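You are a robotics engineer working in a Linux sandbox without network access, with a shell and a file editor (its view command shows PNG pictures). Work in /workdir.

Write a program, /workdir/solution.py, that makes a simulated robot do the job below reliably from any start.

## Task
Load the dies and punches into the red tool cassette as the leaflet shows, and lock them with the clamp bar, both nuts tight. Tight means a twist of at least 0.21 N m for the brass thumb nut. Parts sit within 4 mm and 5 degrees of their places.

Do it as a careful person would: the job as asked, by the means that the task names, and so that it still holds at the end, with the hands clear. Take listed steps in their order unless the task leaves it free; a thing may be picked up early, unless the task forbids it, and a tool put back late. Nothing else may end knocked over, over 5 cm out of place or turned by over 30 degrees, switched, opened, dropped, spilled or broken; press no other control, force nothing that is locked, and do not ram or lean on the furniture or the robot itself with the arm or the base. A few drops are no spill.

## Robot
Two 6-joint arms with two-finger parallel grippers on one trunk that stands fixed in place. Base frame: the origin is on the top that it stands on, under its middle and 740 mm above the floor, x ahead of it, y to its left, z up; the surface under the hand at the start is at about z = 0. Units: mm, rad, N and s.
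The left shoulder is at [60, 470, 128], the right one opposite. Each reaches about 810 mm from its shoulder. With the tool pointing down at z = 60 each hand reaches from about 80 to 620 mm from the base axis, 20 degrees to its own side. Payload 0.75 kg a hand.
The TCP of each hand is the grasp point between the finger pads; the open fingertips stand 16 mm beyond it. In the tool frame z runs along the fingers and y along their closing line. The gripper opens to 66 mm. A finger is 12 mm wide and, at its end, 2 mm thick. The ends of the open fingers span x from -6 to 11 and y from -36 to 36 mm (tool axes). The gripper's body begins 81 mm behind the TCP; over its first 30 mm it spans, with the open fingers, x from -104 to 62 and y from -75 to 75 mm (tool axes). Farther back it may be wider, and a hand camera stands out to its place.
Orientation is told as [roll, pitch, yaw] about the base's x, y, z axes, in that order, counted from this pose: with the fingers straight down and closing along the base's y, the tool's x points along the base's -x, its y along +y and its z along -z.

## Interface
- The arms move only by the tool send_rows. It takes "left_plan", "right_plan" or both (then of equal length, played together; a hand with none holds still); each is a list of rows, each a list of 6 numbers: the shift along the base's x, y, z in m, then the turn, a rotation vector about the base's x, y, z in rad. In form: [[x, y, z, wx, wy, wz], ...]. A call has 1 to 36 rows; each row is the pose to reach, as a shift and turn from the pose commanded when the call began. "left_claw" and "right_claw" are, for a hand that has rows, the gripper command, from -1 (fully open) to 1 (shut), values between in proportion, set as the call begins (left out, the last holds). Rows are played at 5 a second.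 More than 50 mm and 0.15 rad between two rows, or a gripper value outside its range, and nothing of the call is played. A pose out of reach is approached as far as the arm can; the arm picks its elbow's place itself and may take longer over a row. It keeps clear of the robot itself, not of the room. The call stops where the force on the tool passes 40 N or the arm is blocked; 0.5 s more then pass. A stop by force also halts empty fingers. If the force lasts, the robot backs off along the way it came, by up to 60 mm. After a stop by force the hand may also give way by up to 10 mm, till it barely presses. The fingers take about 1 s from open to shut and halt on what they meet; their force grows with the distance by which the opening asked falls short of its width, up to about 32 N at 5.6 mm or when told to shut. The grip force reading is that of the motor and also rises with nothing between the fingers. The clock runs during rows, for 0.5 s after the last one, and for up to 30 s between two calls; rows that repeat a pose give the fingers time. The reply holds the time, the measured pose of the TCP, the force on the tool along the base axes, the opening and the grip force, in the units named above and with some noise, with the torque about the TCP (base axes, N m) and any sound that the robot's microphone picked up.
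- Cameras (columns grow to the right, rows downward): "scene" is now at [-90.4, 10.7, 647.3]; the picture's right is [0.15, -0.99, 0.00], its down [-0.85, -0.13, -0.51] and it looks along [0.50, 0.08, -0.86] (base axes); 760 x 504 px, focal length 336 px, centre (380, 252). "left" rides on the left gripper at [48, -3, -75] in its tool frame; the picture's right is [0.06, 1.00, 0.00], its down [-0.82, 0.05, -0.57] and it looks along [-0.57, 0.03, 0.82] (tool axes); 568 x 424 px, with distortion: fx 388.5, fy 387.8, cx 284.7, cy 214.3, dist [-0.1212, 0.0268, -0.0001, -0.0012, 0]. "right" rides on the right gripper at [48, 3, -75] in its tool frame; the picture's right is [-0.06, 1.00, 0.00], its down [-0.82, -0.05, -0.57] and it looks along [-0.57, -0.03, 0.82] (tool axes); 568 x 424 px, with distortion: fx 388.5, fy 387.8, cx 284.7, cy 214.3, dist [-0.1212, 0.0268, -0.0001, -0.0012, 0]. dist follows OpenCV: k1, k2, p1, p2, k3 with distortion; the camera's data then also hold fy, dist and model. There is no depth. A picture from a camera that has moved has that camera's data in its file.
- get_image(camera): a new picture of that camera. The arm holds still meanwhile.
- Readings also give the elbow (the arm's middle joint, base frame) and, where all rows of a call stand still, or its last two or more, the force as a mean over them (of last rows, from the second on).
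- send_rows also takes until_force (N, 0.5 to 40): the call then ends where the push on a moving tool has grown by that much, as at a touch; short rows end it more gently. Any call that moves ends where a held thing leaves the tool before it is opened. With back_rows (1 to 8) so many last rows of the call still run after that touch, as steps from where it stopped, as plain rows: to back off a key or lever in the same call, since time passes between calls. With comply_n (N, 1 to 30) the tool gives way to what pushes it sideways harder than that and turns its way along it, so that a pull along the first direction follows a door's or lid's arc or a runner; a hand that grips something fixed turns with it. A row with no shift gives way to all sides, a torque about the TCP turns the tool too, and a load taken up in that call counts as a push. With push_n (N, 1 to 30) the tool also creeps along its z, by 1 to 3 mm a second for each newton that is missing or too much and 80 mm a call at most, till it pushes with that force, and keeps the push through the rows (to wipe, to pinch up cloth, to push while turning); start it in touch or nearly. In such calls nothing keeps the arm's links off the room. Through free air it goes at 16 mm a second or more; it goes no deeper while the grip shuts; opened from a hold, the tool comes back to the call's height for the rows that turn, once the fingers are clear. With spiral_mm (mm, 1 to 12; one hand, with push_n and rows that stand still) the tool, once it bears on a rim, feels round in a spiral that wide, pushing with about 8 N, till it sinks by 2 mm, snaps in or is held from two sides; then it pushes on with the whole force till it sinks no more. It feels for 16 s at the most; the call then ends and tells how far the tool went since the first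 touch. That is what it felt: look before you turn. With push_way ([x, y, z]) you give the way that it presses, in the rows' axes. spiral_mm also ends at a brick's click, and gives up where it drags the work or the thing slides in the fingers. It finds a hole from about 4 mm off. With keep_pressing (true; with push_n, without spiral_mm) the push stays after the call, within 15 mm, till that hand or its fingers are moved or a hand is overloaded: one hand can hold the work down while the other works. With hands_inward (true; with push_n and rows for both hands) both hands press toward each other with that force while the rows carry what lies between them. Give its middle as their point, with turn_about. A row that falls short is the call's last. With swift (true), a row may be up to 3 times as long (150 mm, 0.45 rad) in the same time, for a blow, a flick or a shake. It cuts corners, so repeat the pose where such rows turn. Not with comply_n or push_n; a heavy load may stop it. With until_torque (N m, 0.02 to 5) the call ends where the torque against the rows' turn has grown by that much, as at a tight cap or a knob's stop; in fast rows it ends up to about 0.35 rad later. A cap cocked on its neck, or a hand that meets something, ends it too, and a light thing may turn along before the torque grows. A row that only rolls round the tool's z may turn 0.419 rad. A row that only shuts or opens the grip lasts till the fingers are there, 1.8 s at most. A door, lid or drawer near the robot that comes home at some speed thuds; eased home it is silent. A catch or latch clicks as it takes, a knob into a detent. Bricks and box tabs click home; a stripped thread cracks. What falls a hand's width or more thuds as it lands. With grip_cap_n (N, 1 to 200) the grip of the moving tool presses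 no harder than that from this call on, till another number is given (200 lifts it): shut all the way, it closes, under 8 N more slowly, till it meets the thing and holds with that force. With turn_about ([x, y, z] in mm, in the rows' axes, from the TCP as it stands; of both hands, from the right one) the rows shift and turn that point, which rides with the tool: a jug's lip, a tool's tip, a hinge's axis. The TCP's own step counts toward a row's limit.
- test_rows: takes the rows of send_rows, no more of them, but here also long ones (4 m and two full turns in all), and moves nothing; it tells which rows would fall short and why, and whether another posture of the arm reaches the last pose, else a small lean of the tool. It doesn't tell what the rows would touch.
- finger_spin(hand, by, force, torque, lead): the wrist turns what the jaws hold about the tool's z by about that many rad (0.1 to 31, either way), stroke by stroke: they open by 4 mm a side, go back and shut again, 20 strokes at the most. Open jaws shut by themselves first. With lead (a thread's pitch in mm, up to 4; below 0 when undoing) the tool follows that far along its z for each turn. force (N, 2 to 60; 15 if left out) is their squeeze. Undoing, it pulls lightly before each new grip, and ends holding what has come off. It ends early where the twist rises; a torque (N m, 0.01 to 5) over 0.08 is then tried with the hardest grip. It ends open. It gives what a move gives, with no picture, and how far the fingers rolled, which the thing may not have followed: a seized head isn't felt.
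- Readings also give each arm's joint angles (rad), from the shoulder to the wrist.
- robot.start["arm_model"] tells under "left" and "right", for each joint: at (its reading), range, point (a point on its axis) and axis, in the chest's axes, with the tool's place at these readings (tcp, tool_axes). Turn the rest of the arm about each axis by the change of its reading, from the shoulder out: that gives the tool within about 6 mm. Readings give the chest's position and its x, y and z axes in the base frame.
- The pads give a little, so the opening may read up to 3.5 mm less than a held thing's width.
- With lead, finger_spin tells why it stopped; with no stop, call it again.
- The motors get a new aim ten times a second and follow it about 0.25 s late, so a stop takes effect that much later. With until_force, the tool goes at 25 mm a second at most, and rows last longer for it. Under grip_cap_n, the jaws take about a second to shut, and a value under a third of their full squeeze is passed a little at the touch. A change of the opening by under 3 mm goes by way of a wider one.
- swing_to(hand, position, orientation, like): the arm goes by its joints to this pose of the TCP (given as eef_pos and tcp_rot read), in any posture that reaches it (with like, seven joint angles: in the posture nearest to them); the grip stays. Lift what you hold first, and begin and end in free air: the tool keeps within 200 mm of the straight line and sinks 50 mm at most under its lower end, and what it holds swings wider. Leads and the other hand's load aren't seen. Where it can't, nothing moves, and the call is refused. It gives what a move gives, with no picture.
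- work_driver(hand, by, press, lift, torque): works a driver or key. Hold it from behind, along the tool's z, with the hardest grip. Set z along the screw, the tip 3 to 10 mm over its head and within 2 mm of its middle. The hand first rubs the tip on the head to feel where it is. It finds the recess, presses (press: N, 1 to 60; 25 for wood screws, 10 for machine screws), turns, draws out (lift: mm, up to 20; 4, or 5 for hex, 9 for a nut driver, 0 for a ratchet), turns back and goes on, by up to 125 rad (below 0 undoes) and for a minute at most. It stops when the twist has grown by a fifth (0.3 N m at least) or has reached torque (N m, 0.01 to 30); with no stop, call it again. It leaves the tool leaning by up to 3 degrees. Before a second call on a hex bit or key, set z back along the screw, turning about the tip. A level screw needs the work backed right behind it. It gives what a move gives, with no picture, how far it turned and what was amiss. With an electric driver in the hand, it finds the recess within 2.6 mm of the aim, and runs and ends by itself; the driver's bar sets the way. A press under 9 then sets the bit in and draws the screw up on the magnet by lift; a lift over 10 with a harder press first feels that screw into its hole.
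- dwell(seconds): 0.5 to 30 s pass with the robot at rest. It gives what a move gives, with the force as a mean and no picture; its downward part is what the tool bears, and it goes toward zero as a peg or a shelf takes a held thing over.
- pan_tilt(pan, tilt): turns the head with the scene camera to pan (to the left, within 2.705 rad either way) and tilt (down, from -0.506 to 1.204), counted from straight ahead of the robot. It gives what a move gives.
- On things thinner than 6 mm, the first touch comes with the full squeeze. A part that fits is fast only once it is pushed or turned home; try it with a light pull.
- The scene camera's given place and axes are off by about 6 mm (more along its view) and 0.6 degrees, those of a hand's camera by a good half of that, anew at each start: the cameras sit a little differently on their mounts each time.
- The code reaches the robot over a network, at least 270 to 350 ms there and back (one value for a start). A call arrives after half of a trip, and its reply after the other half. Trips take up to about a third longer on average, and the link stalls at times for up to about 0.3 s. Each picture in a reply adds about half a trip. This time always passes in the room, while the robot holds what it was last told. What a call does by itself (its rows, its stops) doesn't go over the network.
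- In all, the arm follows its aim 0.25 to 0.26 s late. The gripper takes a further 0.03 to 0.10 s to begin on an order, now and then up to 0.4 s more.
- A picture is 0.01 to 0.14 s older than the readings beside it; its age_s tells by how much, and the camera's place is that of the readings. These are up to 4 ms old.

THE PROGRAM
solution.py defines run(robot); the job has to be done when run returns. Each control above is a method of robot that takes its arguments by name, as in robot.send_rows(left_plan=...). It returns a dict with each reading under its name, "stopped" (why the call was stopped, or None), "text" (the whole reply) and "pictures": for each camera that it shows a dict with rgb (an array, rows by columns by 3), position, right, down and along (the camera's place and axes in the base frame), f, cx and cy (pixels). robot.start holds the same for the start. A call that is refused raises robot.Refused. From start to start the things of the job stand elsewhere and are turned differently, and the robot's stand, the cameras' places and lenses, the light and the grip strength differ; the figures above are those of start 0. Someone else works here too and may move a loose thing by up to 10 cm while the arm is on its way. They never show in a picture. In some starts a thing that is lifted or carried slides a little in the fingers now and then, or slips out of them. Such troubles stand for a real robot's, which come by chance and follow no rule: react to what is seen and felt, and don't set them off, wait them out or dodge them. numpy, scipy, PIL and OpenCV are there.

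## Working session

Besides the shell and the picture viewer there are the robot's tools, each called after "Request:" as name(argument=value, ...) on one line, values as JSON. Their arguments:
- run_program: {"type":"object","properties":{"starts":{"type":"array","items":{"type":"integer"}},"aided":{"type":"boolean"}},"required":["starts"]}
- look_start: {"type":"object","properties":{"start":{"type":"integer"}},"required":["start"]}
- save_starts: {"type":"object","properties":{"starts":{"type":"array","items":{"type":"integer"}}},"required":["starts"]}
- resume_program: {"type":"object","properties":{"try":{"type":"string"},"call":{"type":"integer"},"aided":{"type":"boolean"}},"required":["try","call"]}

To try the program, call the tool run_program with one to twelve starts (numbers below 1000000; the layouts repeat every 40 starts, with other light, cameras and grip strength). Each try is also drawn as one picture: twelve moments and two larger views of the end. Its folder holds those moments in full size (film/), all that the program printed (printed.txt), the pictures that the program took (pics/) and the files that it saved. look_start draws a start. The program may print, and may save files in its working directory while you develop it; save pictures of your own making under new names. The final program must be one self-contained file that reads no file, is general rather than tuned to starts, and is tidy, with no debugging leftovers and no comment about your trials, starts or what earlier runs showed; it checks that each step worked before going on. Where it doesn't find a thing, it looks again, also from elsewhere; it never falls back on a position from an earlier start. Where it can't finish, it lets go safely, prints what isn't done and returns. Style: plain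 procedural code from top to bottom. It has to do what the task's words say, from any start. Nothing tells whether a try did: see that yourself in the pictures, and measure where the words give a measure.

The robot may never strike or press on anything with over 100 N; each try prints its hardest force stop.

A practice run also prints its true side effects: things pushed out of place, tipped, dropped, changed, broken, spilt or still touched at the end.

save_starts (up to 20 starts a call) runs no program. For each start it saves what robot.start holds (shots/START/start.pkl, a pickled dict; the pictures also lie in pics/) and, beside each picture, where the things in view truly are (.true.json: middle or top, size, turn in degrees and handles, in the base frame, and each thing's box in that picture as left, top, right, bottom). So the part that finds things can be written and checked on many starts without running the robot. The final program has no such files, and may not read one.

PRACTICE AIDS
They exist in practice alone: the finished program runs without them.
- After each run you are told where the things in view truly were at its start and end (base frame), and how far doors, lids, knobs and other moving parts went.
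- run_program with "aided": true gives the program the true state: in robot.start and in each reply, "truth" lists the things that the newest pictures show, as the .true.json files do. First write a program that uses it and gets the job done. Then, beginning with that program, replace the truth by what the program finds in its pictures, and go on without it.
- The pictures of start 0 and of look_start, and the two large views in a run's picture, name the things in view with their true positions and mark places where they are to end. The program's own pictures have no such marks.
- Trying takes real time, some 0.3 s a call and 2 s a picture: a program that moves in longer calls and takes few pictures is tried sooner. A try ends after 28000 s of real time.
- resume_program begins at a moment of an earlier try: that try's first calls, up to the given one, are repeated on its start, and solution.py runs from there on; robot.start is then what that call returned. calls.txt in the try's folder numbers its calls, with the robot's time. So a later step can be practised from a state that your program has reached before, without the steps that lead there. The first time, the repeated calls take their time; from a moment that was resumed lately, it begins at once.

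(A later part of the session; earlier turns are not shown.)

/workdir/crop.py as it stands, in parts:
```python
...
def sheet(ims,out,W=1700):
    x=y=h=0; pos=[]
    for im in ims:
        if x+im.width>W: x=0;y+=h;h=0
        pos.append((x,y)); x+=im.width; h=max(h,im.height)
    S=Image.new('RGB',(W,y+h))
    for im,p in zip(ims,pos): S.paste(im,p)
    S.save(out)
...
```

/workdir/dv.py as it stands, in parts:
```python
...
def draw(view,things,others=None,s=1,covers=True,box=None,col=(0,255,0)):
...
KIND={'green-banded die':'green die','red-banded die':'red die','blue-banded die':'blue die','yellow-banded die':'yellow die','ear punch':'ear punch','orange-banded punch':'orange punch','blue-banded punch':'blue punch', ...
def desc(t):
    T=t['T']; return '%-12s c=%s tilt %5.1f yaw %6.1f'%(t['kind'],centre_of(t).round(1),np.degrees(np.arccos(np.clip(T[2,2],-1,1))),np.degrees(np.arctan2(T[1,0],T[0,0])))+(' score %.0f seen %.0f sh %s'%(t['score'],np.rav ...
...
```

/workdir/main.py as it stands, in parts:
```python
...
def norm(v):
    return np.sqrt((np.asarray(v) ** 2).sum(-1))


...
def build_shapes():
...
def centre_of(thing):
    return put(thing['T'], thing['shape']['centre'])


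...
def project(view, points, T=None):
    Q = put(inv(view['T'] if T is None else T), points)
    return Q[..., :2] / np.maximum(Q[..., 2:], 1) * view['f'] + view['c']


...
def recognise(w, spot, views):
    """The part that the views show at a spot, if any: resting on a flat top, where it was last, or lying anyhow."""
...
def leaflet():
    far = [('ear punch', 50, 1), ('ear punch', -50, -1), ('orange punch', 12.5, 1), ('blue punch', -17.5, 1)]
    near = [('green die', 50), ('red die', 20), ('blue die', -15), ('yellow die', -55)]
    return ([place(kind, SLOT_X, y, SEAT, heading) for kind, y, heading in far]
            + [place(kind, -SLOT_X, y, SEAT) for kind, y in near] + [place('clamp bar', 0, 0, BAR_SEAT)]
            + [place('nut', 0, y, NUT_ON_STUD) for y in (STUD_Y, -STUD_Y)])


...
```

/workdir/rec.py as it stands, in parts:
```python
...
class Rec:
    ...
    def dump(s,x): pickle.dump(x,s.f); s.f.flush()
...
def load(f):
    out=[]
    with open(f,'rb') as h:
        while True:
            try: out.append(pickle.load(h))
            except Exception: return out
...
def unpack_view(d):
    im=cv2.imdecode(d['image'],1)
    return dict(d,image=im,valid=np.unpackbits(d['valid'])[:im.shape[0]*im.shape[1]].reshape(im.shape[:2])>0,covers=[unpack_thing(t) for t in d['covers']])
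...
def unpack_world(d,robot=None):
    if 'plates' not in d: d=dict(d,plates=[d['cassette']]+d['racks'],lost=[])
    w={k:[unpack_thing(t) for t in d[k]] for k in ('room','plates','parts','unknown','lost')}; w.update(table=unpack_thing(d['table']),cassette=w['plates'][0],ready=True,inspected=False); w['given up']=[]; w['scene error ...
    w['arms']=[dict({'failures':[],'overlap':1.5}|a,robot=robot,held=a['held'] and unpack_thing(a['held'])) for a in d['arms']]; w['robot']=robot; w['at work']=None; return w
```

```bash
cd /workdir && cat d5.py d6.py tdrop.py; python - <<'E'
import rec
L=rec.load('runs/033_start152/log.pk')
for n in (361,365,1000):
    for i in range(n,n+8):
        o=L[i][2]
        if o.get('truth'):
            print(i,[(t['name'][:12],t['centre'],t['yaw'],t.get('tilt')) for t in o['truth'] if 'blue-banded p' in t['name']]); 
E
grep -n -E "PRINT|TESTDROP|PLAN|blue punch" runs/033_start152/trace.txt | awk -F: '$1>290' | sed -e 's/tilt  */t/; s/yaw  */y/; s/score/s/' | cut -c1-150 | head -60
```

```text
"""python d5.py RUN call : re-run recognise"""
from dv import *
import rec,sys,devrun
build_shapes(); ims=[]
for n,who,d,vs,spot in rec.load('runs/%s/views.pk'%sys.argv[1]):
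    if who=='recognise' and n in map(int,sys.argv[2].split(',')):
        w=rec.unpack_world(d); vs=[rec.unpack_view(v) for v in vs]; got=[]; keep=main.convincing
        def conv(p): got.append(p); print('  ',desc(p),'collides',collides(p,screens(w),4.5)); return keep(p)
        main.convincing=conv; r=main.recognise(w,spot,vs); main.convincing=keep; print(n,spot,r and desc(r))
        b=r or max(got,key=score_of)
        ims+=[patch(v,[b],spot,170 if b["kind"]=="clamp bar" else 70,400 if b["kind"]=="clamp bar" else 300) for v in vs]
sheet(ims,'/tmp/o.png',1250)
from dv import *
import rec,devrun,sys
build_shapes()
n,tag,d=[s for s in rec.load('runs/%s/snaps.pk'%sys.argv[1]) if s[0]==int(sys.argv[2])][0]; w=devrun.restore(d,None)
p=[p for p in w['parts'] if p['kind']==sys.argv[3]][0]
for arm in w['arms']:
    G,Wd,C=grasps_of(p['shape']); T=p['T']@G; lift=np.full(len(G),headroom(p['shape'],p['T'],things_about(w,p)))
    rc=reach_costs(dict(arm,held=p),T,lift); k=np.flatnonzero(np.isfinite(rc))
    if not len(k): continue
    gc=gap_costs(arm,T[k],lift[k],Wd[k],things_about(w,p)).min(0); print(arm['name'],len(k),np.isfinite(gc).sum(),lift[0])
    best=arm_clearance(arm,stations(arm,T[k],lift[k])[0],Wd[k]+4.8,things_about(w,p))
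    for i in np.lexsort((-best,gc+rc[k]))[:6]:
        j=k[i]; q=stations(arm,T[[j]],lift[[j]])[:,0]; op=Wd[j]+4.8
        print('  w %.0f theta %.0f cost %.1f %.1f'%(Wd[j],np.degrees(np.arccos(-G[j,2,2])),rc[j],gc[i]),q[0],'base',base_clearance(arm,q,op).min().round(1),'all',arm_clearance(arm,q,op,things_about(w,p)).round(1),'way',plan_way(w,dict(arm,opening=op),home_of(arm),q[2]) is not None)
"""python tdrop.py from to : random dropped parts; is there a plan?"""
from tplan import *
def case(i):
    r=np.random.default_rng(i); s=i%40; w=world(s); k=r.integers(11)
    for pl in w['places'][:k]:
        settled=[occupant(w,o) for o in w['places']]
        p=[p for p in w['parts'] if p['kind']==pl['kind'] and not any(p is o for o in settled)][0]; p['T']=way_in(w,pl)[1]
    pl=w['places'][k]; settled=[occupant(w,o) for o in w['places']]
    p=[p for p in w['parts'] if p['kind']==pl['kind'] and not any(p is o for o in settled)][0]; sh=p['shape']
    for _ in range(100):
        u=max(0,r.uniform(-.3,1)); c=(1-u)*centre_of(p)+u*way_in(w,pl)[1][:3,3]+r.normal(0,40,3)
        T=turn(Z,r.uniform(-4,4))@sh['rests'][r.integers(len(sh['rests']))]
        T=shift(*(c-put(T,sh['centre']))[:2],-put(T,sh['corners'])[:,2].min())@T
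        plate=[q for q in w['plates'] if (np.abs(put(inv(q['T']),c))<q['shape']['half']-10)[:2].all()]
        if plate: T=shift(z=plate[0]['shape']['top']+.6)@T
        th=[dict(t,berth=0) for t in things_about(w,p)]
        for _ in range(25):
            g=lambda T:part_clearance(sh,T,th,False)
            if g(T[None])[0]>0: break
            a=np.arange(8)*np.pi/4; cc=shift(1.5*np.cos(a),1.5*np.sin(a))@T; T=cc[g(cc).argmax()]
        else: continue
        p['T']=T; return w,pl,p,g(T[None])[0],min(th,key=lambda t:part_clearance(sh,T[None],[t],False)[0])['kind']
if __name__=='__main__':
  for i in (range(int(sys.argv[1]),int(sys.argv[2])) if sys.argv[1]!='x' else map(int,sys.argv[2:])):
    w,pl,p,g,near=case(i); out=[]; t0=time.time(); d=desc(p)
    def pick(w,part,move):
        G=move['grasp']; out.append('%s%s%s%d/%.0f:%.1f'%('' if move['last'] else '*',''.join(x[0] for x in part['kind'].split()),move['arm']['name'][0].upper(),np.degrees(np.arccos(-G[2,2])),move['width'],move['cost'])+('!' if move['opening']<move['width']+9 else '')); part['T']=move['goal']
    main.pick=pick; main.set_down=lambda *a:None; main.tow=lambda w,part,move:(out.append('TOW'),part.update(T=move['goal']))
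    w['places']=w['places'][:[o is pl for o in w['places']].index(True)+1]
    later=[q for q in w['parts'] if q['kind']==p['kind'] and q is not p and not any(q is occupant(w,o) for o in w['places'])]
    for q in later: q['kind']='spare'
    for k in range(6):
        if occupant(w,pl): break
        try: main.fill(w,pl)
        except Setback as e: out.append('FAIL'); break
    else: out.append('LOOP')
    print(i,'%.0fs'%(time.time()-t0),d,'gap %.0f'%g,near if g<25 else '',' '.join(out),flush=True)
361 [('blue-banded ', [511.0, -190.0, 12.0], -86.0, 90)]
362 [('blue-banded ', [511.0, -190.0, 12.0], -86.0, 90)]
363 [('blue-banded ', [511.0, -190.0, 12.0], -86.0, 90)]
364 [('blue-banded ', [511.0, -190.0, 12.0], -86.0, 90)]
365 [('blue-banded ', [511.0, -190.0, 12.0], -86.0, 90)]
366 [('blue-banded ', [511.0, -190.0, 12.0], -86.0, 90)]
367 [('blue-banded ', [511.0, -190.0, 12.0], -86.0, 90)]
368 [('blue-banded ', [511.0, -190.0, 12.0], -86.0, 90)]
365 [('blue-banded ', [511.0, -190.0, 12.0], -86.0, 90)]
366 [('blue-banded ', [511.0, -190.0, 12.0], -86.0, 90)]
367 [('blue-banded ', [511.0, -190.0, 12.0], -86.0, 90)]
368 [('blue-banded ', [511.0, -190.0, 12.0], -86.0, 90)]
369 [('blue-banded ', [511.0, -190.0, 12.0], -86.0, 90)]
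370 [('blue-banded ', [511.0, -190.0, 12.0], -86.0, 90)]
371 [('blue-banded ', [511.0, -190.0, 12.0], -86.0, 90)]
372 [('blue-banded ', [511.0, -190.0, 12.0], -86.0, 90)]
1000 [('blue-banded ', [511.0, -190.0, 12.0], -86.0, 90)]
1001 [('blue-banded ', [511.0, -190.0, 12.0], -86.0, 90)]
1002 [('blue-banded ', [511.0, -190.0, 12.0], -86.0, 90)]
1003 [('blue-banded ', [511.0, -190.0, 12.0], -86.0, 90)]
1004 [('blue-banded ', [511.0, -190.0, 12.0], -86.0, 90)]
1005 [('blue-banded ', [511.0, -190.0, 12.0], -86.0, 90)]
1006 [('blue-banded ', [511.0, -190.0, 12.0], -86.0, 90)]
1007 [('blue-banded ', [511.0, -190.0, 12.0], -86.0, 90)]
294:1036  4141   askew blue punch   c=[ 253.2 -422.6   30.5] t83.6 y-67.1 s 88 seen 445 sh [0.2  0.92 0.  ]
300:1052  4219 PRINT Setback: no blue punch is to be found
312:1104  4433   askew blue punch   c=[ 253.6 -429.    31.7] t91.0 y-24.4 s 83 seen 418 sh [0.16 0.94 0.  ]
324:1138  4580   askew blue punch   c=[ 409.7 -295.2   41.6] t139.6 y-66.0 s -105 seen 291 sh [0.09 0.07 0.  ]
327:1150  4628   askew blue punch   c=[313.  327.3  10.8] t95.6 y167.4 s -47 seen 341 sh [0.15 0.47 0.  ]
332:1178  4739   askew blue punch   c=[ 252.9 -422.1   29.8] t84.2 y-70.0 s 86 seen 436 sh [0.2  0.92 0.  ]
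334:1182  4759   spot [ 486. -207.] 3 blue punch   c=[ 513.8 -193.5   12.4] t89.9 y-136.2 s 327 seen 454 sh [0.69 0.99 0.96] cpu 2
336:1183  4767 PLAN blue punch   c=[ 513.8 -193.5   12.4] t89.9 y-136.2 sc right cost 21.7 theta 135 width 35.7 open 40.5 last False -> c=[ 100.  -240
337:1186  4780   fit pick blue punch   c=[ 514.5 -193.9   12.5] t89.9 y-160.5 s 96 seen 131 sh [0.77 0.99 0.  ] moved [ 0.7  -0.19  0.14 -0.1   0.05 -
342:1202  4812   fit set_down blue punch   c=[  99.7 -240.    12.1] t89.9 y160.7 s 95 seen 130 sh [0.76 1.   0.  ] moved [-0.3   0.1  -0.29 -0.05 -0.1
344:1204  4820 PLAN blue punch   c=[  99.7 -240.    12.1] t89.9 y160.7 sc right cost 4.4 theta 45 width 26.0 open 36.0 last True -> c=[324.5 -89.4  50
345:1207  4830   fit pick blue punch   c=[ 100.3 -239.8   12. ] t89.7 y-175.4 s 101 seen 142 sh [0.8  0.99 0.  ] moved [ 0.57  0.1  -0.21  0.08 -0.24 
350:1233  4881   fit set_down blue punch   c=[325.2 -89.2  50.2] t0.2 y-89.6 s 66 seen 111 sh [0.77 1.   0.  ] moved [ 0.79  0.29  0.21  0.12 -0.2   0
352:1235  4887 PLAN green die    c=[466.9  43.8  29.4] t0.2 y89.3 s left cost 3.8 theta 38 width 39.5 open 49.5 last True -> c=[260.7 -21.9  39.1] til
355:1247  4913 TESTDROP green die [453.    36.2  162.37]
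356:1247  4913 PRINT Setback: test drop
364:1261  4953     blue punch   c=[ 32.3 -16.2  50.4] t0.4 y-89.5 s 154 seen 257 sh [0.68 1.   0.79] at [ 32.51 -16.06  10.17]
366:1263  4958 PLAN green die    c=[454.6  36.5  29.6] t0.1 y89.3 s left cost 3.7 theta 22 width 26.0 open 36.0 last True -> c=[260.7 -21.9  39.1] til
374:1285  5003 PLAN red die      c=[ 84.8 158.8  29.9] t0.1 y88.1 s left cost 3.0 theta 15 width 26.0 open 36.0 last True -> c=[260.7 -52.   39.1] til
382:1312  5058 PLAN blue die     c=[352.9 368.7  16.7] t97.9 y179.5 s left cost 10.7 theta 105 width 49.5 open 59.5 last False -> c=[140.  -20.   16.7
385:1325  5097 TESTDROP blue die [192.46  67.4  135.55]
386:1325  5097 PRINT Setback: test drop
394:1338  5132     blue punch   c=[ 32.2 -16.1  50.3] t0.3 y-89.7 s 168 seen 264 sh [0.71 1.   0.66] at [ 32.38 -16.2   10.02]
398:1340  5141 PLAN blue die     c=[180.7 -29.1  16.7] t97.8 y133.3 s right cost 10.3 theta 113 width 49.5 open 59.5 last False -> c=[ 140.  -160.    
406:1362  5203 PLAN blue die     c=[ 140.1 -160.3   16.5] t98.0 y29.8 sc right cost 6.8 theta 45 width 49.5 open 59.5 last False -> c=[ 140.  -160.   
414:1384  5261 PLAN blue die     c=[ 140.4 -160.    29.3] t0.3 y90.0 sc right cost 2.8 theta 15 width 26.0 open 36.0 last True -> c=[260.7 -86.9  39.1
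422:1411  5312 PLAN yellow die   c=[193.1  73.3  29.8] t0.2 y71.2 s right cost 2.7 theta 15 width 26.0 open 36.0 last True -> c=[ 260.7 -127.4   39.1]
424:1414  5321 PRINT Setback: the yellow die is not where it was
432:1428  5364     blue punch   c=[ 32.1 -16.6  50.5] t0.3 y-90.1 s 148 seen 264 sh [0.67 1.   0.49] at [ 32.33 -16.65  10.21]
437:1430  5370 PLAN yellow die   c=[194.7  76.9  29.6] t0.1 y50.5 s right cost 2.9 theta 15 width 26.0 open 36.0 last True -> c=[ 260.7 -127.6   39.1]
449:1461  5435     blue punch   c=[ 32.4 -16.5  50.6] t0.4 y-89.8 s 141 seen 263 sh [0.65 1.   0.4 ] at [ 32.72 -16.48  10.37]
455:1463  5441 PLAN clamp bar    c=[ 440.2 -460.7   46.1] t0.1 y29.9 sc right cost 2.5 theta 0 width 15.3 open 25.3 last True -> c=[292.6 -72.9  77.5]
459:1473  5460 PRINT Setback: stopped in row 10 (right hand): the held thing left the tool; the commanded pose is now the measured one
472:1494  5533     blue punch   c=[ 32.2 -16.4  50.2] t0.2 y-89.7 s 115 seen 178 sh [0.74 1.   0.54] at [ 32.2  -16.28   9.94]
478:1496  5541 PLAN clamp bar    c=[ 457.3 -471.7   13. ] t96.4 y28.3 sc right cost 13.5 theta 45 width 9.8 open 19.8 last False -> c=[  60. -280.   4
481:1504  5561 PRINT Setback: the fingers do not hold the clamp bar
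492:1526  5639     blue punch   c=[ 32.1 -16.1  50.1] t0.4 y-89.6 s 112 seen 173 sh [0.74 1.   0.54] at [ 32.21 -15.78   9.84]
498:1528  5646 PLAN clamp bar    c=[ 455.1 -473.    13.1] t96.4 y28.4 sc right cost 15.9 theta 45 width 9.8 open 19.8 last False -> c=[  60. -280.   4
500:1531  5657 PRINT Setback: the clamp bar is not where it was
512:1552  5734     blue punch   c=[ 32.1 -16.1  50. ] t0.5 y-89.6 s 118 seen 184 sh [0.73 1.   0.56] at [ 32.11 -15.8    9.74]
518:1554  5742 PLAN clamp bar    c=[ 456.9 -472.1   13.1] t96.4 y28.3 sc right cost 18.1 theta 45 width 9.8 open 19.8 last False -> c=[  60. -280.   4
521:1564  5765 PRINT Setback: the fingers do not hold the clamp bar
532:1587  5835     blue punch   c=[ 31.8 -15.9  50. ] t0.6 y-89.4 s 111 seen 175 sh [0.72 1.   0.52] at [ 31.74 -15.56   9.75]
538:1589  5842 PLAN clamp bar    c=[ 457.2 -471.9   13.2] t96.4 y28.3 sc right cost 19.4 theta 45 width 9.8 open 19.8 last False -> c=[  60. -280.   4
540:1592  5853 PRINT Setback: the clamp bar is not where it was
552:1613  5925     blue punch   c=[ 32. -16.  50.] t0.6 y-89.4 s 120 seen 184 sh [0.74 1.   0.54] at [ 32.03 -15.56   9.73]
558:1615  5933 PLAN clamp bar    c=[ 452.9 -474.2   13.1] t96.4 y28.4 sc right cost 19.9 theta 75 width 9.8 open 19.8 last False -> c=[ 140.  -200.   
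561:1624  5955 PRINT Setback: the fingers do not hold the clamp bar
572:1647  6040     blue punch   c=[ 32.2 -15.9  50. ] t0.7 y-89.4 s 111 seen 173 sh [0.73 1.   0.59] at [ 32.3  -15.34   9.76]
578:1649  6048 PLAN clamp bar    c=[ 456.9 -472.1   13. ] t96.4 y28.3 sc right cost 19.8 theta 82 width 9.8 open 19.8 last False -> c=[ 140.  -200.   
581:1657  6066 PRINT Setback: the fingers do not hold the clamp bar
591:1679  6150     blue punch   c=[ 32.2 -16.2  50.2] t0.6 y-89.2 s 112 seen 169 sh [0.75 1.   0.56] at [ 32.26 -15.75   9.91]
597:1681  6156 PLAN clamp bar    c=[ 457.1 -472.1   13. ] t96.4 y28.3 sc right cost 21.0 theta 45 width 9.8 open 19.8 last False -> c=[  60. -280.   4
600:1689  6179 PRINT Setback: the fingers do not hold the clamp bar
611:1711  6263     blue punch   c=[ 32.2 -16.1  50.1] t0.6 y-89.4 s 112 seen 172 sh [0.74 1.   0.57] at [ 32.16 -15.65   9.9 ]
617:1713  6270 PLAN clamp bar    c=[ 451.8 -475.    12.1] t97.0 y28.3 sc right cost 22.3 theta 67 width 9.8 open 19.8 last False -> c=[ 140.  -200.   
620:1721  6291 PRINT Setback: the fingers do not hold the clamp bar
631:1743  6375     blue punch   c=[ 32.2 -15.9  50. ] t0.6 y-89.5 s 116 seen 177 sh [0.74 1.   0.6 ] at [ 32.17 -15.43   9.77]
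637:1745  6382 PLAN clamp bar    c=[ 457.2 -471.9   13.1] t96.4 y28.3 sc right cost 21.3 theta 90 width 9.8 open 19.8 last False -> c=[ 140.  -200.   
640:1754  6404 PRINT Setback: the fingers do not hold the clamp bar
```

```bash
cd /workdir && cat > d10.py <<'E'
"""python d10.py RUN calls : whole views with the known things and the fitted one"""
from dv import *
import rec,sys
build_shapes(); ims=[]
for n,who,d,vs,spot in rec.load('runs/%s/views.pk'%sys.argv[1]):
    if n in map(int,sys.argv[2].split(',')) and (len(sys.argv)<4 or who==sys.argv[3]):
        w=rec.unpack_world(d); print(n,who,spot)
        for v in vs:
            v=rec.unpack_view(v); im=draw(v,w['parts']+w['plates'])
            if who=='recognise':
                a=np.array(im); cv2.circle(a,tuple(int(x) for x in project(v,spot)),6,(255,255,0),1); im=Image.fromarray(a)
            ims.append(im)
sheet(ims,'/tmp/o.png',1400)
E
python d10.py 033_start152 361 recognise; python d10.py 033_start152 1499 pick; cp /tmp/o.png /tmp/o2.png;  python d10.py 033_start152 361 recognise; python - <<'E'
import rec
L=rec.load('runs/033_start152/log.pk')
for i in list(range(1470,1476))+list(range(1497,1508)):
    o=L[i][2]; print(i,L[i][0],o.get('right_eef_pos'),o.get('right_opening'),[(t['centre'],t['yaw'],t.get('tilt')) for t in o.get('truth',[]) if 'clamp' in t['name']])
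E
```

```text
361 recognise [ 465. -177.   24.]
1499 pick right
361 recognise [ 465. -177.   24.]
1470 send_rows [439.3, -456.8, 94.6] 25.5 [([437.0, -458.0, 47.0], -150.0, 0)]
1471 send_rows [439.0, -457.1, 94.0] 15.9 [([437.0, -458.0, 47.0], -150.0, 1)]
1472 send_rows [438.2, -455.9, 118.1] 15.9 [([436.0, -457.0, 72.0], -150.0, 1)]
1473 send_rows [438.6, -430.5, 213.9] 0.2 [([407.0, -399.0, 24.0], -152.0, 82)]
1474 swing_to [438.6, -431.4, 213.8] 0.2 [([407.0, -399.0, 24.0], -152.0, 82)]
1475 send_rows [438.6, -431.3, 213.9] 0.2 [([407.0, -399.0, 24.0], -152.0, 82)]
1497 send_rows [247.8, -431.3, 278.9] 20.0 [([407.0, -399.0, 24.0], -152.0, 82)]
1498 send_rows [442.2, -508.6, 65.5] 20.0 [([407.0, -399.0, 24.0], -152.0, 82)]
1499 get_image None None [([407.0, -399.0, 24.0], -152.0, 82)]
1500 send_rows [436.8, -497.0, 53.0] 20.0 [([407.0, -399.0, 24.0], -152.0, 82)]
1501 send_rows [432.2, -487.9, 45.3] 20.0 [([407.0, -399.0, 24.0], -152.0, 82)]
1502 send_rows [428.6, -478.7, 38.2] 20.0 [([407.0, -399.0, 24.0], -152.0, 82)]
1503 send_rows [423.7, -469.4, 30.6] 20.0 [([407.0, -399.0, 24.0], -152.0, 82)]
1504 send_rows [424.0, -468.6, 31.2] 0.1 [([407.0, -399.0, 24.0], -152.0, 82)]
1505 swing_to [424.4, -468.1, 31.7] 0.1 [([407.0, -399.0, 24.0], -152.0, 82)]
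1506 send_rows [424.5, -468.1, 31.8] 0.1 [([407.0, -399.0, 24.0], -152.0, 82)]
1507 send_rows [424.6, -468.2, 32.2] 19.9 [([407.0, -399.0, 24.0], -152.0, 82)]
```

View /tmp/o.png

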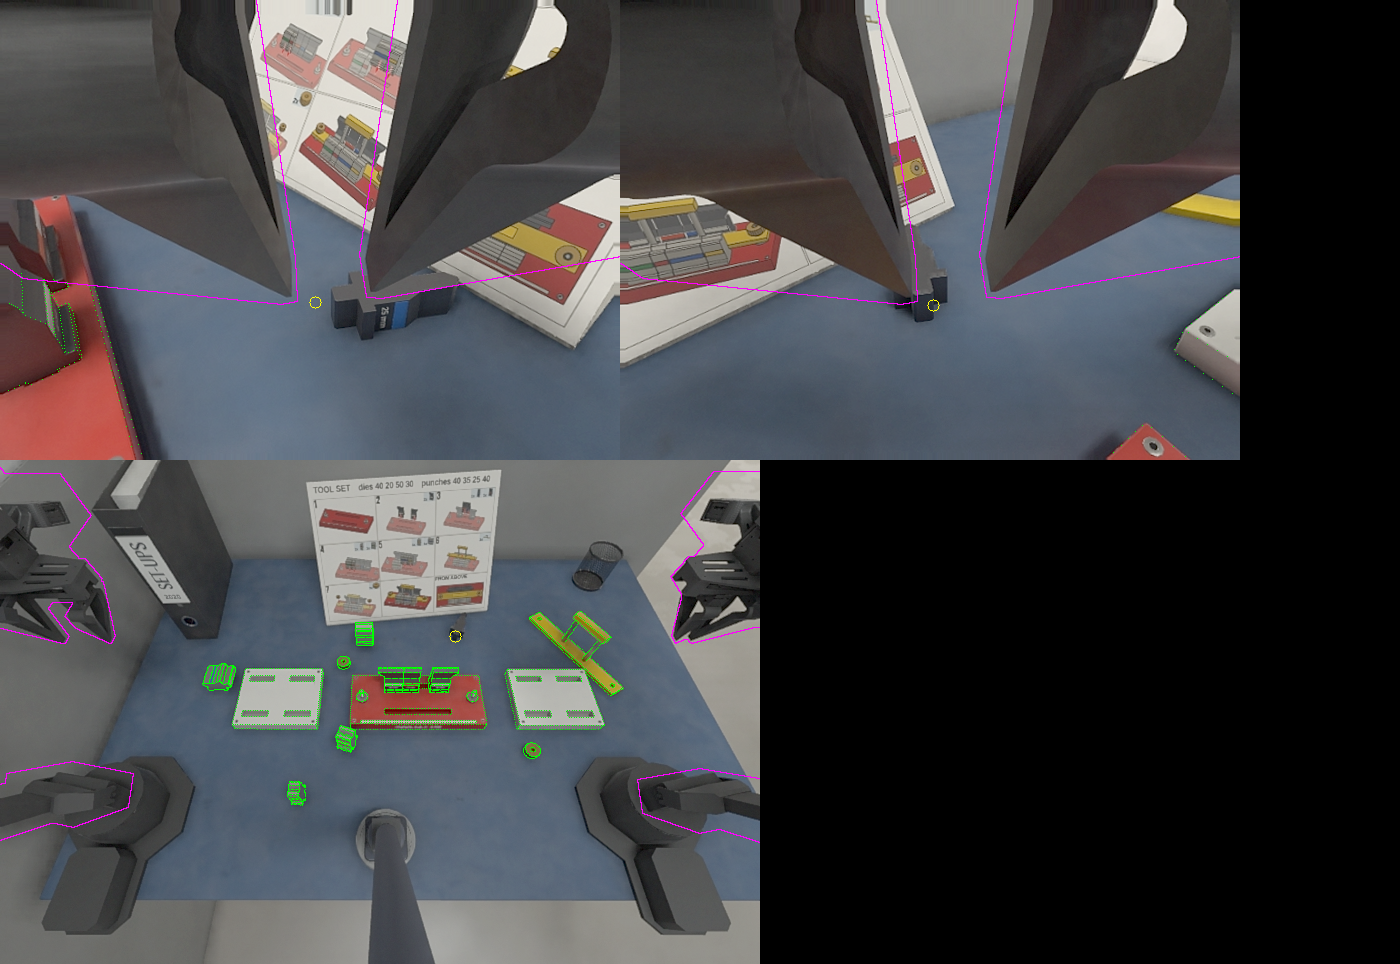

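View /tmp/o2.png

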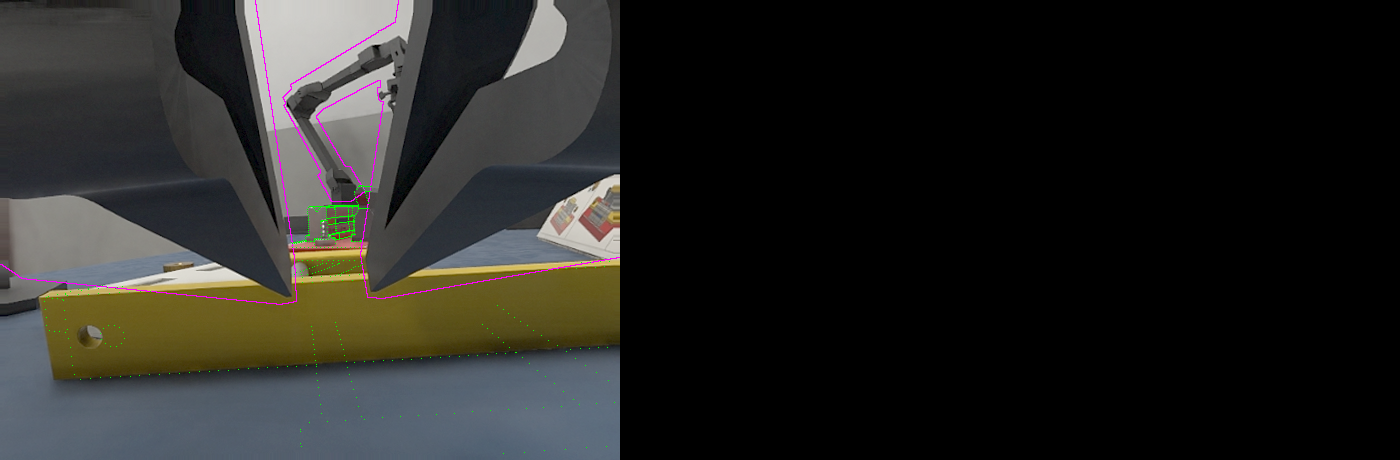

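```bash
cd /workdir && grep -n -B9 -A7 "STOP" runs/033_start149/trace.txt | cut -c1-220 | head -50; grep -l "TESTDROP clamp" runs/033*/trace.txt; grep -h -E "PLAN clamp bar.*tilt +[0-9]{2}" runs/03[123]*/trace.txt | cut -c1-150 | awk '{print $5,$6,$7,$8,$9,$10}' | sort | uniq -c | head -30; grep -c "held thing left" runs/03[123]*/trace.txt | grep -v ":0"
```

```text
73- 269   761 look_over: had 10 now 11 unknown [array([ 672., -555.])]
74- 274   776 inspect
75- 274   776     ear punch    c=[31.8 56.7 50.5] tilt   0.1 yaw   89.9 score 183 seen 273 sh [0.71 1.   0.  ] at [31.91 50.79 10.27]
76- 274   776     ear punch    c=[ 31.6 -56.6  50.5] tilt   0.0 yaw  -90.2 score 187 seen 231 sh [0.8 1.  0. ] at [ 31.63 -50.75  10.21]
77- 274   776     orange punch c=[32.  13.9 50.4] tilt   0.4 yaw  -90.4 score 211 seen 285 sh [0.73 1.   0.87] at [32.26 13.96 10.14]
78- 276   783 look_over: had 11 now 11 unknown [array([ 672., -555.])]
79- 276   783 PLAN blue punch   c=[488.8 -90.9  13.6] tilt 101.8 yaw   21.1 score left cost 22.7 theta 142 width 24.5 open 34.5 last False -> c=[140.    0.   13.7] tilt 102.0 yaw  -30.0 cpu 10
80- 279   802   fit pick blue punch   c=[489.  -92.5  13.3] tilt 102.5 yaw   20.9 score 70 seen 130 sh [0.69 0.95 0.  ] moved [ 0.31 -1.58  0.21  0.53  0.44 -0.15]
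81- 283   810   feel True -0.1,0.4,0.0 -0.6,-0.0,-0.8 0.2,-0.1,0.4 -1.2,0.1,-0.2
82: 287   817   STOP stopped in row 3 (left hand): the force on the tool passed its limit at 40 N (the readings are from after the stop); the commanded pose is now the measured one follow follow_ [472.04 -73.49  54.25]
83- 287   817 PRINT Setback: stopped in row 3 (left hand): the force on the tool passed its limit at 40 N (the readings are from after the stop); the commanded pose is now the measured one
84- 287   817 RECOVER left blue punch [472.04 -73.49  54.25]
85: 290   820   STOP stopped in row 4 (left hand): the force on the tool passed its limit at 40 N (the readings are from after the stop); the commanded pose is now the measured one follow follow_ [467.89 -70.05  63.86]
86- 290   820 PRINT Setback: stopped in row 4 (left hand): the force on the tool passed its limit at 40 N (the readings are from after the stop); the commanded pose is now the measured one
87- 290   820 RECOVER left blue punch [467.89 -70.05  63.86]
88- 295   833   in hand True open 24.8 slid [ 0.26  0.1  -0.38 -0.3  -0.71  0.01] cpu 0
89- 298   838   feel True 0.1,0.3,0.7 0.4,-0.9,1.6 0.1,-0.7,0.4
90- 299   840   lower from 25 True miss [-0.16 -0.59  0.07] rot [-0.28 -0.16 -0.16]
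91- 303   846   fit set_down blue punch   c=[139.8  19.3  13.6] tilt 101.7 yaw  -29.7 score 77 seen 130 sh [0.73 0.94 0.92] moved [-0.34 -0.61 -0.25 -0.25  0.13  0.29]
92- 305   854 look_over: had 11 now 11 unknown [array([ 672., -555.])]
--
277- 769  2011   nut: z 64.5 spin 2.59 lag 14 twist 0.06 open 28.2 [('brass thumb ', [290.0, 48.0, 51.0], 108.0, 0)]
278- 772  2014   fit screw_down nut          c=[292.2  47.   51.5] tilt   0.1 yaw  120.1 score 38 seen 69 sh [0.6  0.   0.91] moved [ 0.21 -0.02 -0.83  0.01  0.01  0.01]
279- 775  2023   feel True 0.6,-0.1,0.6
280- 778  2030   nut: z 65.3 spin 2.60 lag 10 twist 0.00 open 28.3 [('brass thumb ', [290.0, 48.0, 50.0], 170.0, 0)]
281- 781  2033   fit screw_down nut          c=[292.1  46.9  49.9] tilt   0.1 yaw  120.2 score 44 seen 69 sh [0.68 0.   0.9 ] moved [-0.11 -0.14 -1.61  0.01  0.    0.06]
282- 784  2042   feel True 0.4,-0.3,0.9
283- 787  2053   nut: z 65.8 spin 2.59 lag 14 twist 0.10 open 28.7 [('brass thumb ', [290.0, 48.0, 49.0], -128.0, 0)]
284- 790  2056   fit screw_down nut          c=[292.1  46.8  49.1] tilt   0.2 yaw  120.2 score 45 seen 69 sh [0.72 0.   0.88] moved [-0.05 -0.02 -0.76  0.01 -0.01  0.08]
285- 793  2065   feel True 0.1,-0.1,1.3
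286: 796  2072   STOP stopped in row 19 (left hand): the torque grew by the amount asked; the commanded pose is now the measured one run_down screw_down [291.98  47.5   66.41]
287- 796  2072   nut: z 66.4 spin 0.04 lag 0 twist -0.29 open 29.0 [('brass thumb ', [290.0, 48.0, 49.0], 82.0, 0)]
288- 801  2080   feel True -0.1,-0.4,1.0
289- 805  2086   nut: z 59.2 spin 0.45 lag 35 twist 0.42 open 28.2 [('brass thumb ', [290.0, 48.0, 49.0], 79.0, 0)]
290- 807  2089   tighten 0.42
291- 808  2089   fit screw_down nut          c=[292.3  46.6  48.7] tilt   0.2 yaw  120.3 score 38 seen 69 sh [0.6  0.   0.91] moved [ 0.22 -0.27 -0.38  0.01  0.    0.02]
292- 811  2095   feel True 0.2,-0.1,0.1
293- 815  2100   nut: z 60.0 spin 0.45 lag 33 twist 0.47 open 28.2 [('brass thumb ', [290.0, 48.0, 49.0], 78.0, 0)]
--
360- 952  2455   nut: z 64.5 spin 2.59 lag 13 twist 0.04 open 28.2 [('brass thumb ', [290.0, 48.0, 49.0], 78.0, 0), ('brass thumb ', [290.0, -188.0, 51.0], 155.0, 0)]
361- 955  2458   fit screw_down nut          c=[ 292.6 -189.5   50.9] tilt   0.1 yaw   90.2 score 43 seen 68 sh [0.68 0.   0.91] moved [-0.07 -0.14 -1.38  0.01  0.02  0.05]
362- 958  2467   feel True 0.6,0.6,0.6
363- 962  2475   nut: z 63.7 spin 2.60 lag 9 twist -0.02 open 28.3 [('brass thumb ', [290.0, 48.0, 49.0], 78.0, 0), ('brass thumb ', [290.0, -188.0, 50.0], -143.0, 0)]
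364- 965  2478   fit screw_down nut          c=[ 292.6 -189.6   49.7] tilt   0.1 yaw   90.2 score 44 seen 68 sh [0.68 0.   0.91] moved [-0.   -0.08 -1.27  0.01  0.03  0.07]
365- 968  2487   feel True 0.2,0.9,1.0
366- 973  2501   nut: z 64.3 spin 2.59 lag 10 twist 0.09 open 28.2 [('brass thumb ', [290.0, 48.0, 49.0], 78.0, 0), ('brass thumb ', [290.0, -188.0, 49.0], -81.0, 0)]
367- 976  2504   fit screw_down nut          c=[ 292.6 -189.6   49.1] tilt   0.1 yaw   90.3 score 37 seen 68 sh [0.58 0.   0.91] moved [-0.04  0.05 -0.57 -0.    0.01  0.04]
368- 979  2513   feel True -0.2,-0.1,0.8
369: 982  2520   STOP stopped in row 14 (right hand): the torque grew by the amount asked; the commanded pose is now the measured one run_down screw_down [ 292.77 -189.29   65.82]
370- 982  2520   nut: z 65.8 spin -0.76 lag 0 twist -0.17 open 28.9 [('brass thumb ', [290.0, 48.0, 49.0], 78.0, 0), ('brass thumb ', [290.0, -188.0, 49.0], 176.0, 0)]
runs/033_start141/trace.txt
runs/033_start142/trace.txt
runs/033_start143/trace.txt
runs/033_start157/trace.txt
runs/033_start158/trace.txt
      1 bar c=[ 140.9 -217.9 13.3] tilt
      1 bar c=[ 451.8 -475. 12.1] tilt
      1 bar c=[ 452.9 -474.2 13.1] tilt
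      1 bar c=[ 455.1 -473. 13.1] tilt
      1 bar c=[ 456.9 -472.1 13. ]
      1 bar c=[ 456.9 -472.1 13.1] tilt
      1 bar c=[ 457.1 -472.1 13. ]
      1 bar c=[ 457.2 -471.9 13.1] tilt
      1 bar c=[ 457.2 -471.9 13.2] tilt
      1 bar c=[ 457.3 -471.7 13. ]
      1 bar c=[122.3 179.8 13. ] tilt
      1 bar c=[124. 170.5 13.3] tilt 96.7
      1 bar c=[124.2 170.1 13.1] tilt 96.7
      1 bar c=[124.2 170.6 13.3] tilt 96.7
      1 bar c=[126.9 157.4 13.3] tilt 96.7
      1 bar c=[126.9 157.7 13.2] tilt 96.7
      1 bar c=[127. 157.4 13.2] tilt 96.7
      1 bar c=[460.9 181. 13.5] tilt 96.5
      1 bar c=[466.7 -19.4 13.6] tilt 96.2
      1 bar c=[469.4 117. 13.3] tilt 96.1
runs/031_start110/trace.txt:2
runs/031_start113/trace.txt:2
runs/031_start114/trace.txt:2
runs/032_start126/trace.txt:2
runs/032_start134/trace.txt:2
runs/033_start141/trace.txt:2
runs/033_start142/trace.txt:2
runs/033_start151/trace.txt:4
runs/033_start152/trace.txt:2
runs/033_start155/trace.txt:2
runs/033_start157/trace.txt:6
runs/033_start158/trace.txt:2
```

```bash
cd /workdir && for s in 141 142 157 158; do echo == $s; grep -E "clamp bar|PRINT" runs/033_start$s/trace.txt | grep -v " at \[" | awk '/PLAN clamp/{f=1} f' | grep -v "askew" | sed -e 's/tilt  */t/g; s/yaw  */y/g; s/score/s/' | cut -c1-170 | head -14; done; cat showlog.py; python showlog.py 033_start149 left 283 292
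```

```text
== 141
 589  1538 PLAN clamp bar    c=[374.6 -71.4  46.1] t0.2 y77.4 s right cost 2.6 theta 8 width 15.3 open 25.3 last True -> c=[237.4 -22.7  77.5] t0.0 y89.8 cpu 1
 592  1544   fit pick clamp bar    c=[374.4 -71.7  46.6] t0.1 y77.5 s 97 seen 117 sh [0.89 0.   0.98] moved [-0.21 -0.24  0.47  0.01  0.03  0.09]
 602  1563 TESTDROP clamp bar [240.12 -22.05 250.88]
 602  1563 PRINT Setback: test drop
 602  1563 RECOVER right clamp bar [240.12 -22.05 250.88]
 611  1587   spot [274.26 -23.32] 3 clamp bar    c=[237.9 -21.9  78. ] t0.1 y89.6 s 328 seen 435 sh [0.75 0.   0.9 ] cpu 2
 629  1636 PRINT Setback: test drop
 781  1971 PRINT Setback: test drop
 926  2309 PRINT All parts are in the cassette and both nuts are tight.
== 142
 702  1903 PLAN clamp bar    c=[457.  159.6  46.5] t0.4 y91.3 s left cost 2.8 theta 22 width 15.3 open 25.3 last True -> c=[289.9 -17.1  77.5] t0.0 y90.2 cpu 0
 705  1912   fit pick clamp bar    c=[461.6 159.5  47.2] t0.4 y89.6 s 133 seen 155 sh [0.82 0.   0.96] moved [ 4.55 -0.26  0.7  -0.22  0.02 -1.75]
 714  1929 TESTDROP clamp bar [424.93 109.45 214.06]
 714  1929 PRINT Setback: test drop
 714  1929 RECOVER left clamp bar [424.93 109.45 214.06]
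 723  1950   spot [428.31 105.99] 3 clamp bar    c=[426.8 104.7  46.6] t0.3 y90.5 s 420 seen 547 sh [0.76 0.   0.95] cpu 1
 729  1968 PLAN clamp bar    c=[426.8 104.7  46.6] t0.3 y90.5 s left cost 3.1 theta 22 width 15.3 open 25.3 last True -> c=[289.9 -17.1  77.5] t0.0 y90.2 cpu 0
 732  1976   fit pick clamp bar    c=[426.2 104.7  47.4] t0.1 y90.4 s 69 seen 88 sh [0.8  0.   0.98] moved [-0.66 -0.01  0.76 -0.02  0.13 -0.11]
 754  2014   fit set_down clamp bar    c=[289.9 -19.5  77.5] t0.2 y89.5 s 59 seen 99 sh [0.65 0.   0.94] moved [-0.16 -2.46 -0.02 -0.03  0.18 -0.71]
 768  2044 PRINT Setback: test drop
 797  2124 PRINT Setback: test drop
1084  2737 PRINT All parts are in the cassette and both nuts are tight.
== 157
 807  2133 PLAN clamp bar    c=[430.2  -4.6  46.5] t0.2 y71.2 s right cost 3.0 theta 30 width 15.3 open 25.3 last True -> c=[290.3 -71.1  77.5] t0.0 y89.8 cpu 1
 810  2139   fit pick clamp bar    c=[432.   -5.3  47.1] t0.1 y70.0 s 47 seen 64 sh [0.83 0.   0.98] moved [ 1.81 -0.8   0.61 -0.04  0.08 -1.19]
 819  2157 TESTDROP clamp bar [372.85 -28.7  215.81]
 819  2157 PRINT Setback: test drop
 819  2157 RECOVER right clamp bar [372.85 -28.7  215.81]
 828  2178   spot [436.64 -15.26] 3 clamp bar    c=[466.7 -19.4  13.6] t96.2 y85.2 s 307 seen 459 sh [0.78 0.   0.8 ] cpu 1
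 834  2195 PLAN clamp bar    c=[466.7 -19.4  13.6] t96.2 y85.2 s right cost 20.3 theta 105 width 9.8 open 19.8 last False -> c=[ 140.  -220.    13.4] t96.0 y180.0 cpu 1
 837  2202   fit pick clamp bar    c=[467.1 -19.3  13.7] t96.2 y85.1 s 142 seen 189 sh [0.81 0.   0.83] moved [ 0.4   0.08  0.11 -0.05  0.01 -0.02]
 855  2239   fit set_down clamp bar    c=[ 140.9 -217.9   13.3] t96.1 y179.9 s 145 seen 190 sh [0.82 0.   0.83] moved [ 0.73  2.12 -0.02 -0.08 -0.17 -0.14]
 863  2259 PLAN clamp bar    c=[ 140.9 -217.9   13.3] t96.1 y179.9 sc right cost 10.4 theta 60 width 9.8 open 19.8 last False -> c=[ 140. -200.   46.] t0.0 y90.0 cpu 2
 866  2269   fit pick clamp bar    c=[ 141.9 -217.2   13.3] t96.5 y179.9 s 113 seen 220 sh [0.66 0.   0.73] moved [ 1.04  0.68  0.29 -0.4   0.07  0.02]
 883  2308   fit set_down clamp bar    c=[ 141.2 -199.2   46.1] t0.2 y88.7 s 28 seen 217 sh [0.3  0.   0.67] moved [ 1.05  0.83  0.07  0.05  0.16 -1.33]
 889  2330   spot [ 156.6  -206.25] 3 clamp bar    c=[ 148.9 -200.4   46.3] t0.2 y78.7 s 445 seen 523 sh [0.83 0.   0.95] cpu 1
 896  2355 PLAN clamp bar    c=[ 148.9 -200.4   46.3] t0.2 y78.7 sc right cost 2.8 theta 0 width 15.3 open 25.3 last True -> c=[290.3 -71.1  77.5] t0.0 y-90.2 cpu 0
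== 158
 680  1833 PLAN clamp bar    c=[379.6  -4.7  46.4] t0.2 y71.5 s right cost 2.8 theta 23 width 15.3 open 25.3 last True -> c=[242.3  28.2  77.5] t0.0 y90.0 cpu 1
 683  1839   fit pick clamp bar    c=[383.   -4.8  46.1] t0.2 y70.2 s 12 seen 94 sh [0.4  0.   0.37] moved [ 3.35  0.   -0.31  0.21  0.12 -1.28]
 683  1839 PRINT Setback: the clamp bar is not where it was
 691  1858   spot [410.27  -9.09] 3 clamp bar    c=[400.2  -7.7  46.4] t0.2 y70.2 s 411 seen 545 sh [0.78 0.   0.96] cpu 1
 699  1888 PLAN clamp bar    c=[400.2  -7.7  46.4] t0.2 y70.2 s right cost 3.0 theta 30 width 15.3 open 25.3 last True -> c=[242.3  28.2  77.5] t0.0 y90.0 cpu 0
 702  1898   fit pick clamp bar    c=[399.8  -8.   46.5] t0.1 y70.1 s 153 seen 161 sh [0.88 0.   0.98] moved [-0.53 -0.23  0.08  0.08  0.11 -0.14]
 711  1915 TESTDROP clamp bar [241.99  23.07 211.03]
 711  1915 PRINT Setback: test drop
 711  1915 RECOVER right clamp bar [241.99  23.07 211.03]
 739  2102   spot [242.13  30.8 ] 3 clamp bar    c=[241.7  27.6  77.9] t0.1 y90.1 s 212 seen 418 sh [0.54 0.   0.87] cpu 2
 867  2381 PRINT Setback: the nut is not where it was
1016  2721 PRINT All parts are in the cassette and both nuts are tight.
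import sys,rec,numpy as np
np.set_printoptions(precision=2,suppress=True,linewidth=200)
L=rec.load('runs/%s/log.pk'%sys.argv[1]); h=sys.argv[2]; off=int(sys.argv[5]) if len(sys.argv)>5 else 0
for i in range(int(sys.argv[3]),int(sys.argv[4])+1):
    n,k,o=L[i-off]
    if h+'_eef_pos' not in o: print(i,n,o.get('refused','')); continue
    p=k.get(h+'_plan'); 
    print(i,n[:5],'%.0f'%o['clock'],(len(p),(np.array(p[-1])*[1e3,1e3,1e3,1,1,1]).round(1).tolist()) if p else '',k.get(h+'_claw',''),np.array(o[h+'_eef_pos']),'F',np.array(o[h+'_wrist_force']),'T',np.array(o[h+'_ft_torque']),'q',np.array(o[h+'_joint angles'])[[0,1,3,4,5,6]],o[h+'_opening'],(o['stopped'] or '')[:16])
283 send_ 810 (4, [2.9, -7.9, -9.8, -0.0, -0.0, 0.0])  [474.9 -78.6  32. ] F [-18.8  23.1   1.9] T [ 0.12  0.23 -0.12] q [ 0.87  0.92  0.92  0.33  0.65 -0.53] 35.0 
284 send_ 811 (2, [3.0, 2.6, -1.4, -0.0, 0.0, 0.0])  [475.7 -79.2  32.7] F [-9.7  8.2  5. ] T [ 0.42  0.25 -0.17] q [ 0.87  0.92  0.92  0.33  0.65 -0.53] 35.0 
285 send_ 812 (1, [0.0, 0.0, 0.0, 0.0, 0.0, 0.0]) 1.0 [475.9 -79.2  32.6] F [-8.3  8.2  4.9] T [ 0.4   0.25 -0.12] q [ 0.87  0.92  0.92  0.34  0.65 -0.54] 24.8 
286 send_ 815 (8, [0.2, -3.7, 67.8, -0.0, -0.0, -0.0])  [475.1 -78.9  52.7] F [ -0.4   1.7 -13.3] T [-0.32 -0.22  0.16] q [ 0.86  0.9   0.89  0.32  0.7  -0.52] 24.8 
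287 send_ 817 (28, [-335.5, 97.2, -51.8, 0.1, 0.0, -0.9])  [466.3 -77.6  54.7] F [-15.   16.7  -1.5] T [ 0.24  0.39 -0.16] q [ 0.87  0.87  0.92  0.33  0.71 -0.54] 24.8 stopped in row 3
288 swing 818   [466.8 -77.9  55.3] F [ 0.6 -1.1 -3.5] T [-0.04 -0.24  0.05] q [ 0.87  0.87  0.92  0.33  0.71 -0.54] 24.8 
289 send_ 819 (1, [0.0, 0.0, 0.0, 0.0, 0.0, 0.0]) 1.0 [466.7 -77.9  55.3] F [ 3.1 -4.8 -4.2] T [ 0.04 -0.19  0.04] q [ 0.87  0.87  0.92  0.33  0.71 -0.54] 24.8 
290 send_ 820 (17, [-22.2, 33.7, 130.6, -0.0, -0.0, 0.0])  [462.3 -74.1  64.2] F [-14.8  16.7  -0.8] T [ 0.06 -0.16  0.02] q [ 0.87  0.85  0.93  0.33  0.74 -0.53] 24.8 stopped in row 4
291 swing 822   [462.2 -74.1  64.1] F [  9.2 -10.6  -2.5] T [ 0.41  0.27 -0.12] q [ 0.87  0.85  0.93  0.33  0.74 -0.53] 24.8 
292 send_ 823 (1, [0.0, 0.0, 0.0, 0.0, 0.0, 0.0]) 1.0 [462.2 -74.1  64.4] F [-0.5  0.3 -4.1] T [ 0.14  0.12 -0.05] q [ 0.87  0.85  0.93  0.33  0.74 -0.53] 24.8 
```

```bash
cd /workdir && cat > mkreg.py <<'E'
"""collect recognise cases with truth: python mkreg.py 031 032 033"""
import rec,glob,sys,pickle,os,numpy as np
os.makedirs('reg',exist_ok=True); k=0
for r in sys.argv[1:]:
  for f in sorted(glob.glob('runs/%s_*/views.pk'%r)):
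    L=rec.load(f.replace('views','log')); tr={}; last=None
    for i,(n,kk,o) in enumerate(L):
        last=o.get('truth',last); tr[i]=last
    del L; seen=[]
    for n,who,d,vs,spot in rec.load(f):
        if who!='recognise': continue
        key=(spot,len(d['parts']))
        if sum(np.linalg.norm(spot-s)<20 and m==key[1] for s,m in seen)>=(2 if n>120 else 1): continue
        seen.append(key)
        pickle.dump((d,vs,spot,tr[n]),open('reg/%s_%04d.pk'%(f.split('/')[1].replace('start',''),n),'wb')); k+=1
print(k)
E
python mkreg.py 031 032 033; du -sh reg; ls reg | awk -F_ '$3+0>125' | wc -l
cat > treg.py <<'E'
"""python treg.py out part/parts [pattern] : run recognise on the collected cases"""
from dv import *
import rec,sys,glob
cv2.setNumThreads(1); build_shapes(); out=open(sys.argv[1],'w'); i,m=map(int,sys.argv[2].split('/'))
fs=sorted(glob.glob('reg/%s*.pk'%(sys.argv[3] if len(sys.argv)>3 else '')))
if len(sys.argv)<=3: fs=[f for k,f in enumerate(fs) if int(f[-7:-3])>110 or k%5==0]
for f in fs[i::m]:
    d,vs,spot,tr=pickle.load(open(f,'rb')); w=rec.unpack_world(d); w['places']=leaflet(); vs=[rec.unpack_view(v) for v in vs]; t=time.process_time()
    r=main.recognise(w,spot,vs); t=time.process_time()-t
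    tr=[x for x in tr if x['name'] in KIND and not any(KIND[x['name']]==p['kind'] and norm(centre_of(p)-x['centre'])<12 for p in w['parts'])]
    near=min(tr,key=lambda x:norm((x['centre']-spot)[:2]),default=None); dist=norm((near['centre']-spot)[:2]) if near else 999
    if r is None: v='MISS' if dist<55 else 'none'
    else:
        tilt=np.degrees(np.arccos(np.clip(r['T'][2,2],-1,1)))
        v='ok' if any(KIND[x['name']]==r['kind'] and norm(centre_of(r)-x['centre'])<9 and abs(x.get('tilt',0)-tilt)<6 for x in tr) else 'WRONG'
    print(f[4:-3],v,'cpu %.0f'%t,'|',r and desc(r),'|',near and dist<80 and (near['name'][:10],near['centre'],near.get('tilt'),round(dist)),file=out,flush=True)
E
export OMP_NUM_THREADS=1 OPENBLAS_NUM_THREADS=1; (python treg.py /tmp/base0.txt 0/2 & python treg.py /tmp/base1.txt 1/2 & wait) ; cat /tmp/base?.txt | awk '{c[$2]++; t+=$4} END{for(k in c) print k,c[k]; print t}'
```

```text
581
661M	reg
187
Still running in the background as job /tmp/bash_jobs.1000/9ba4d250da9f (pid 9305).
```

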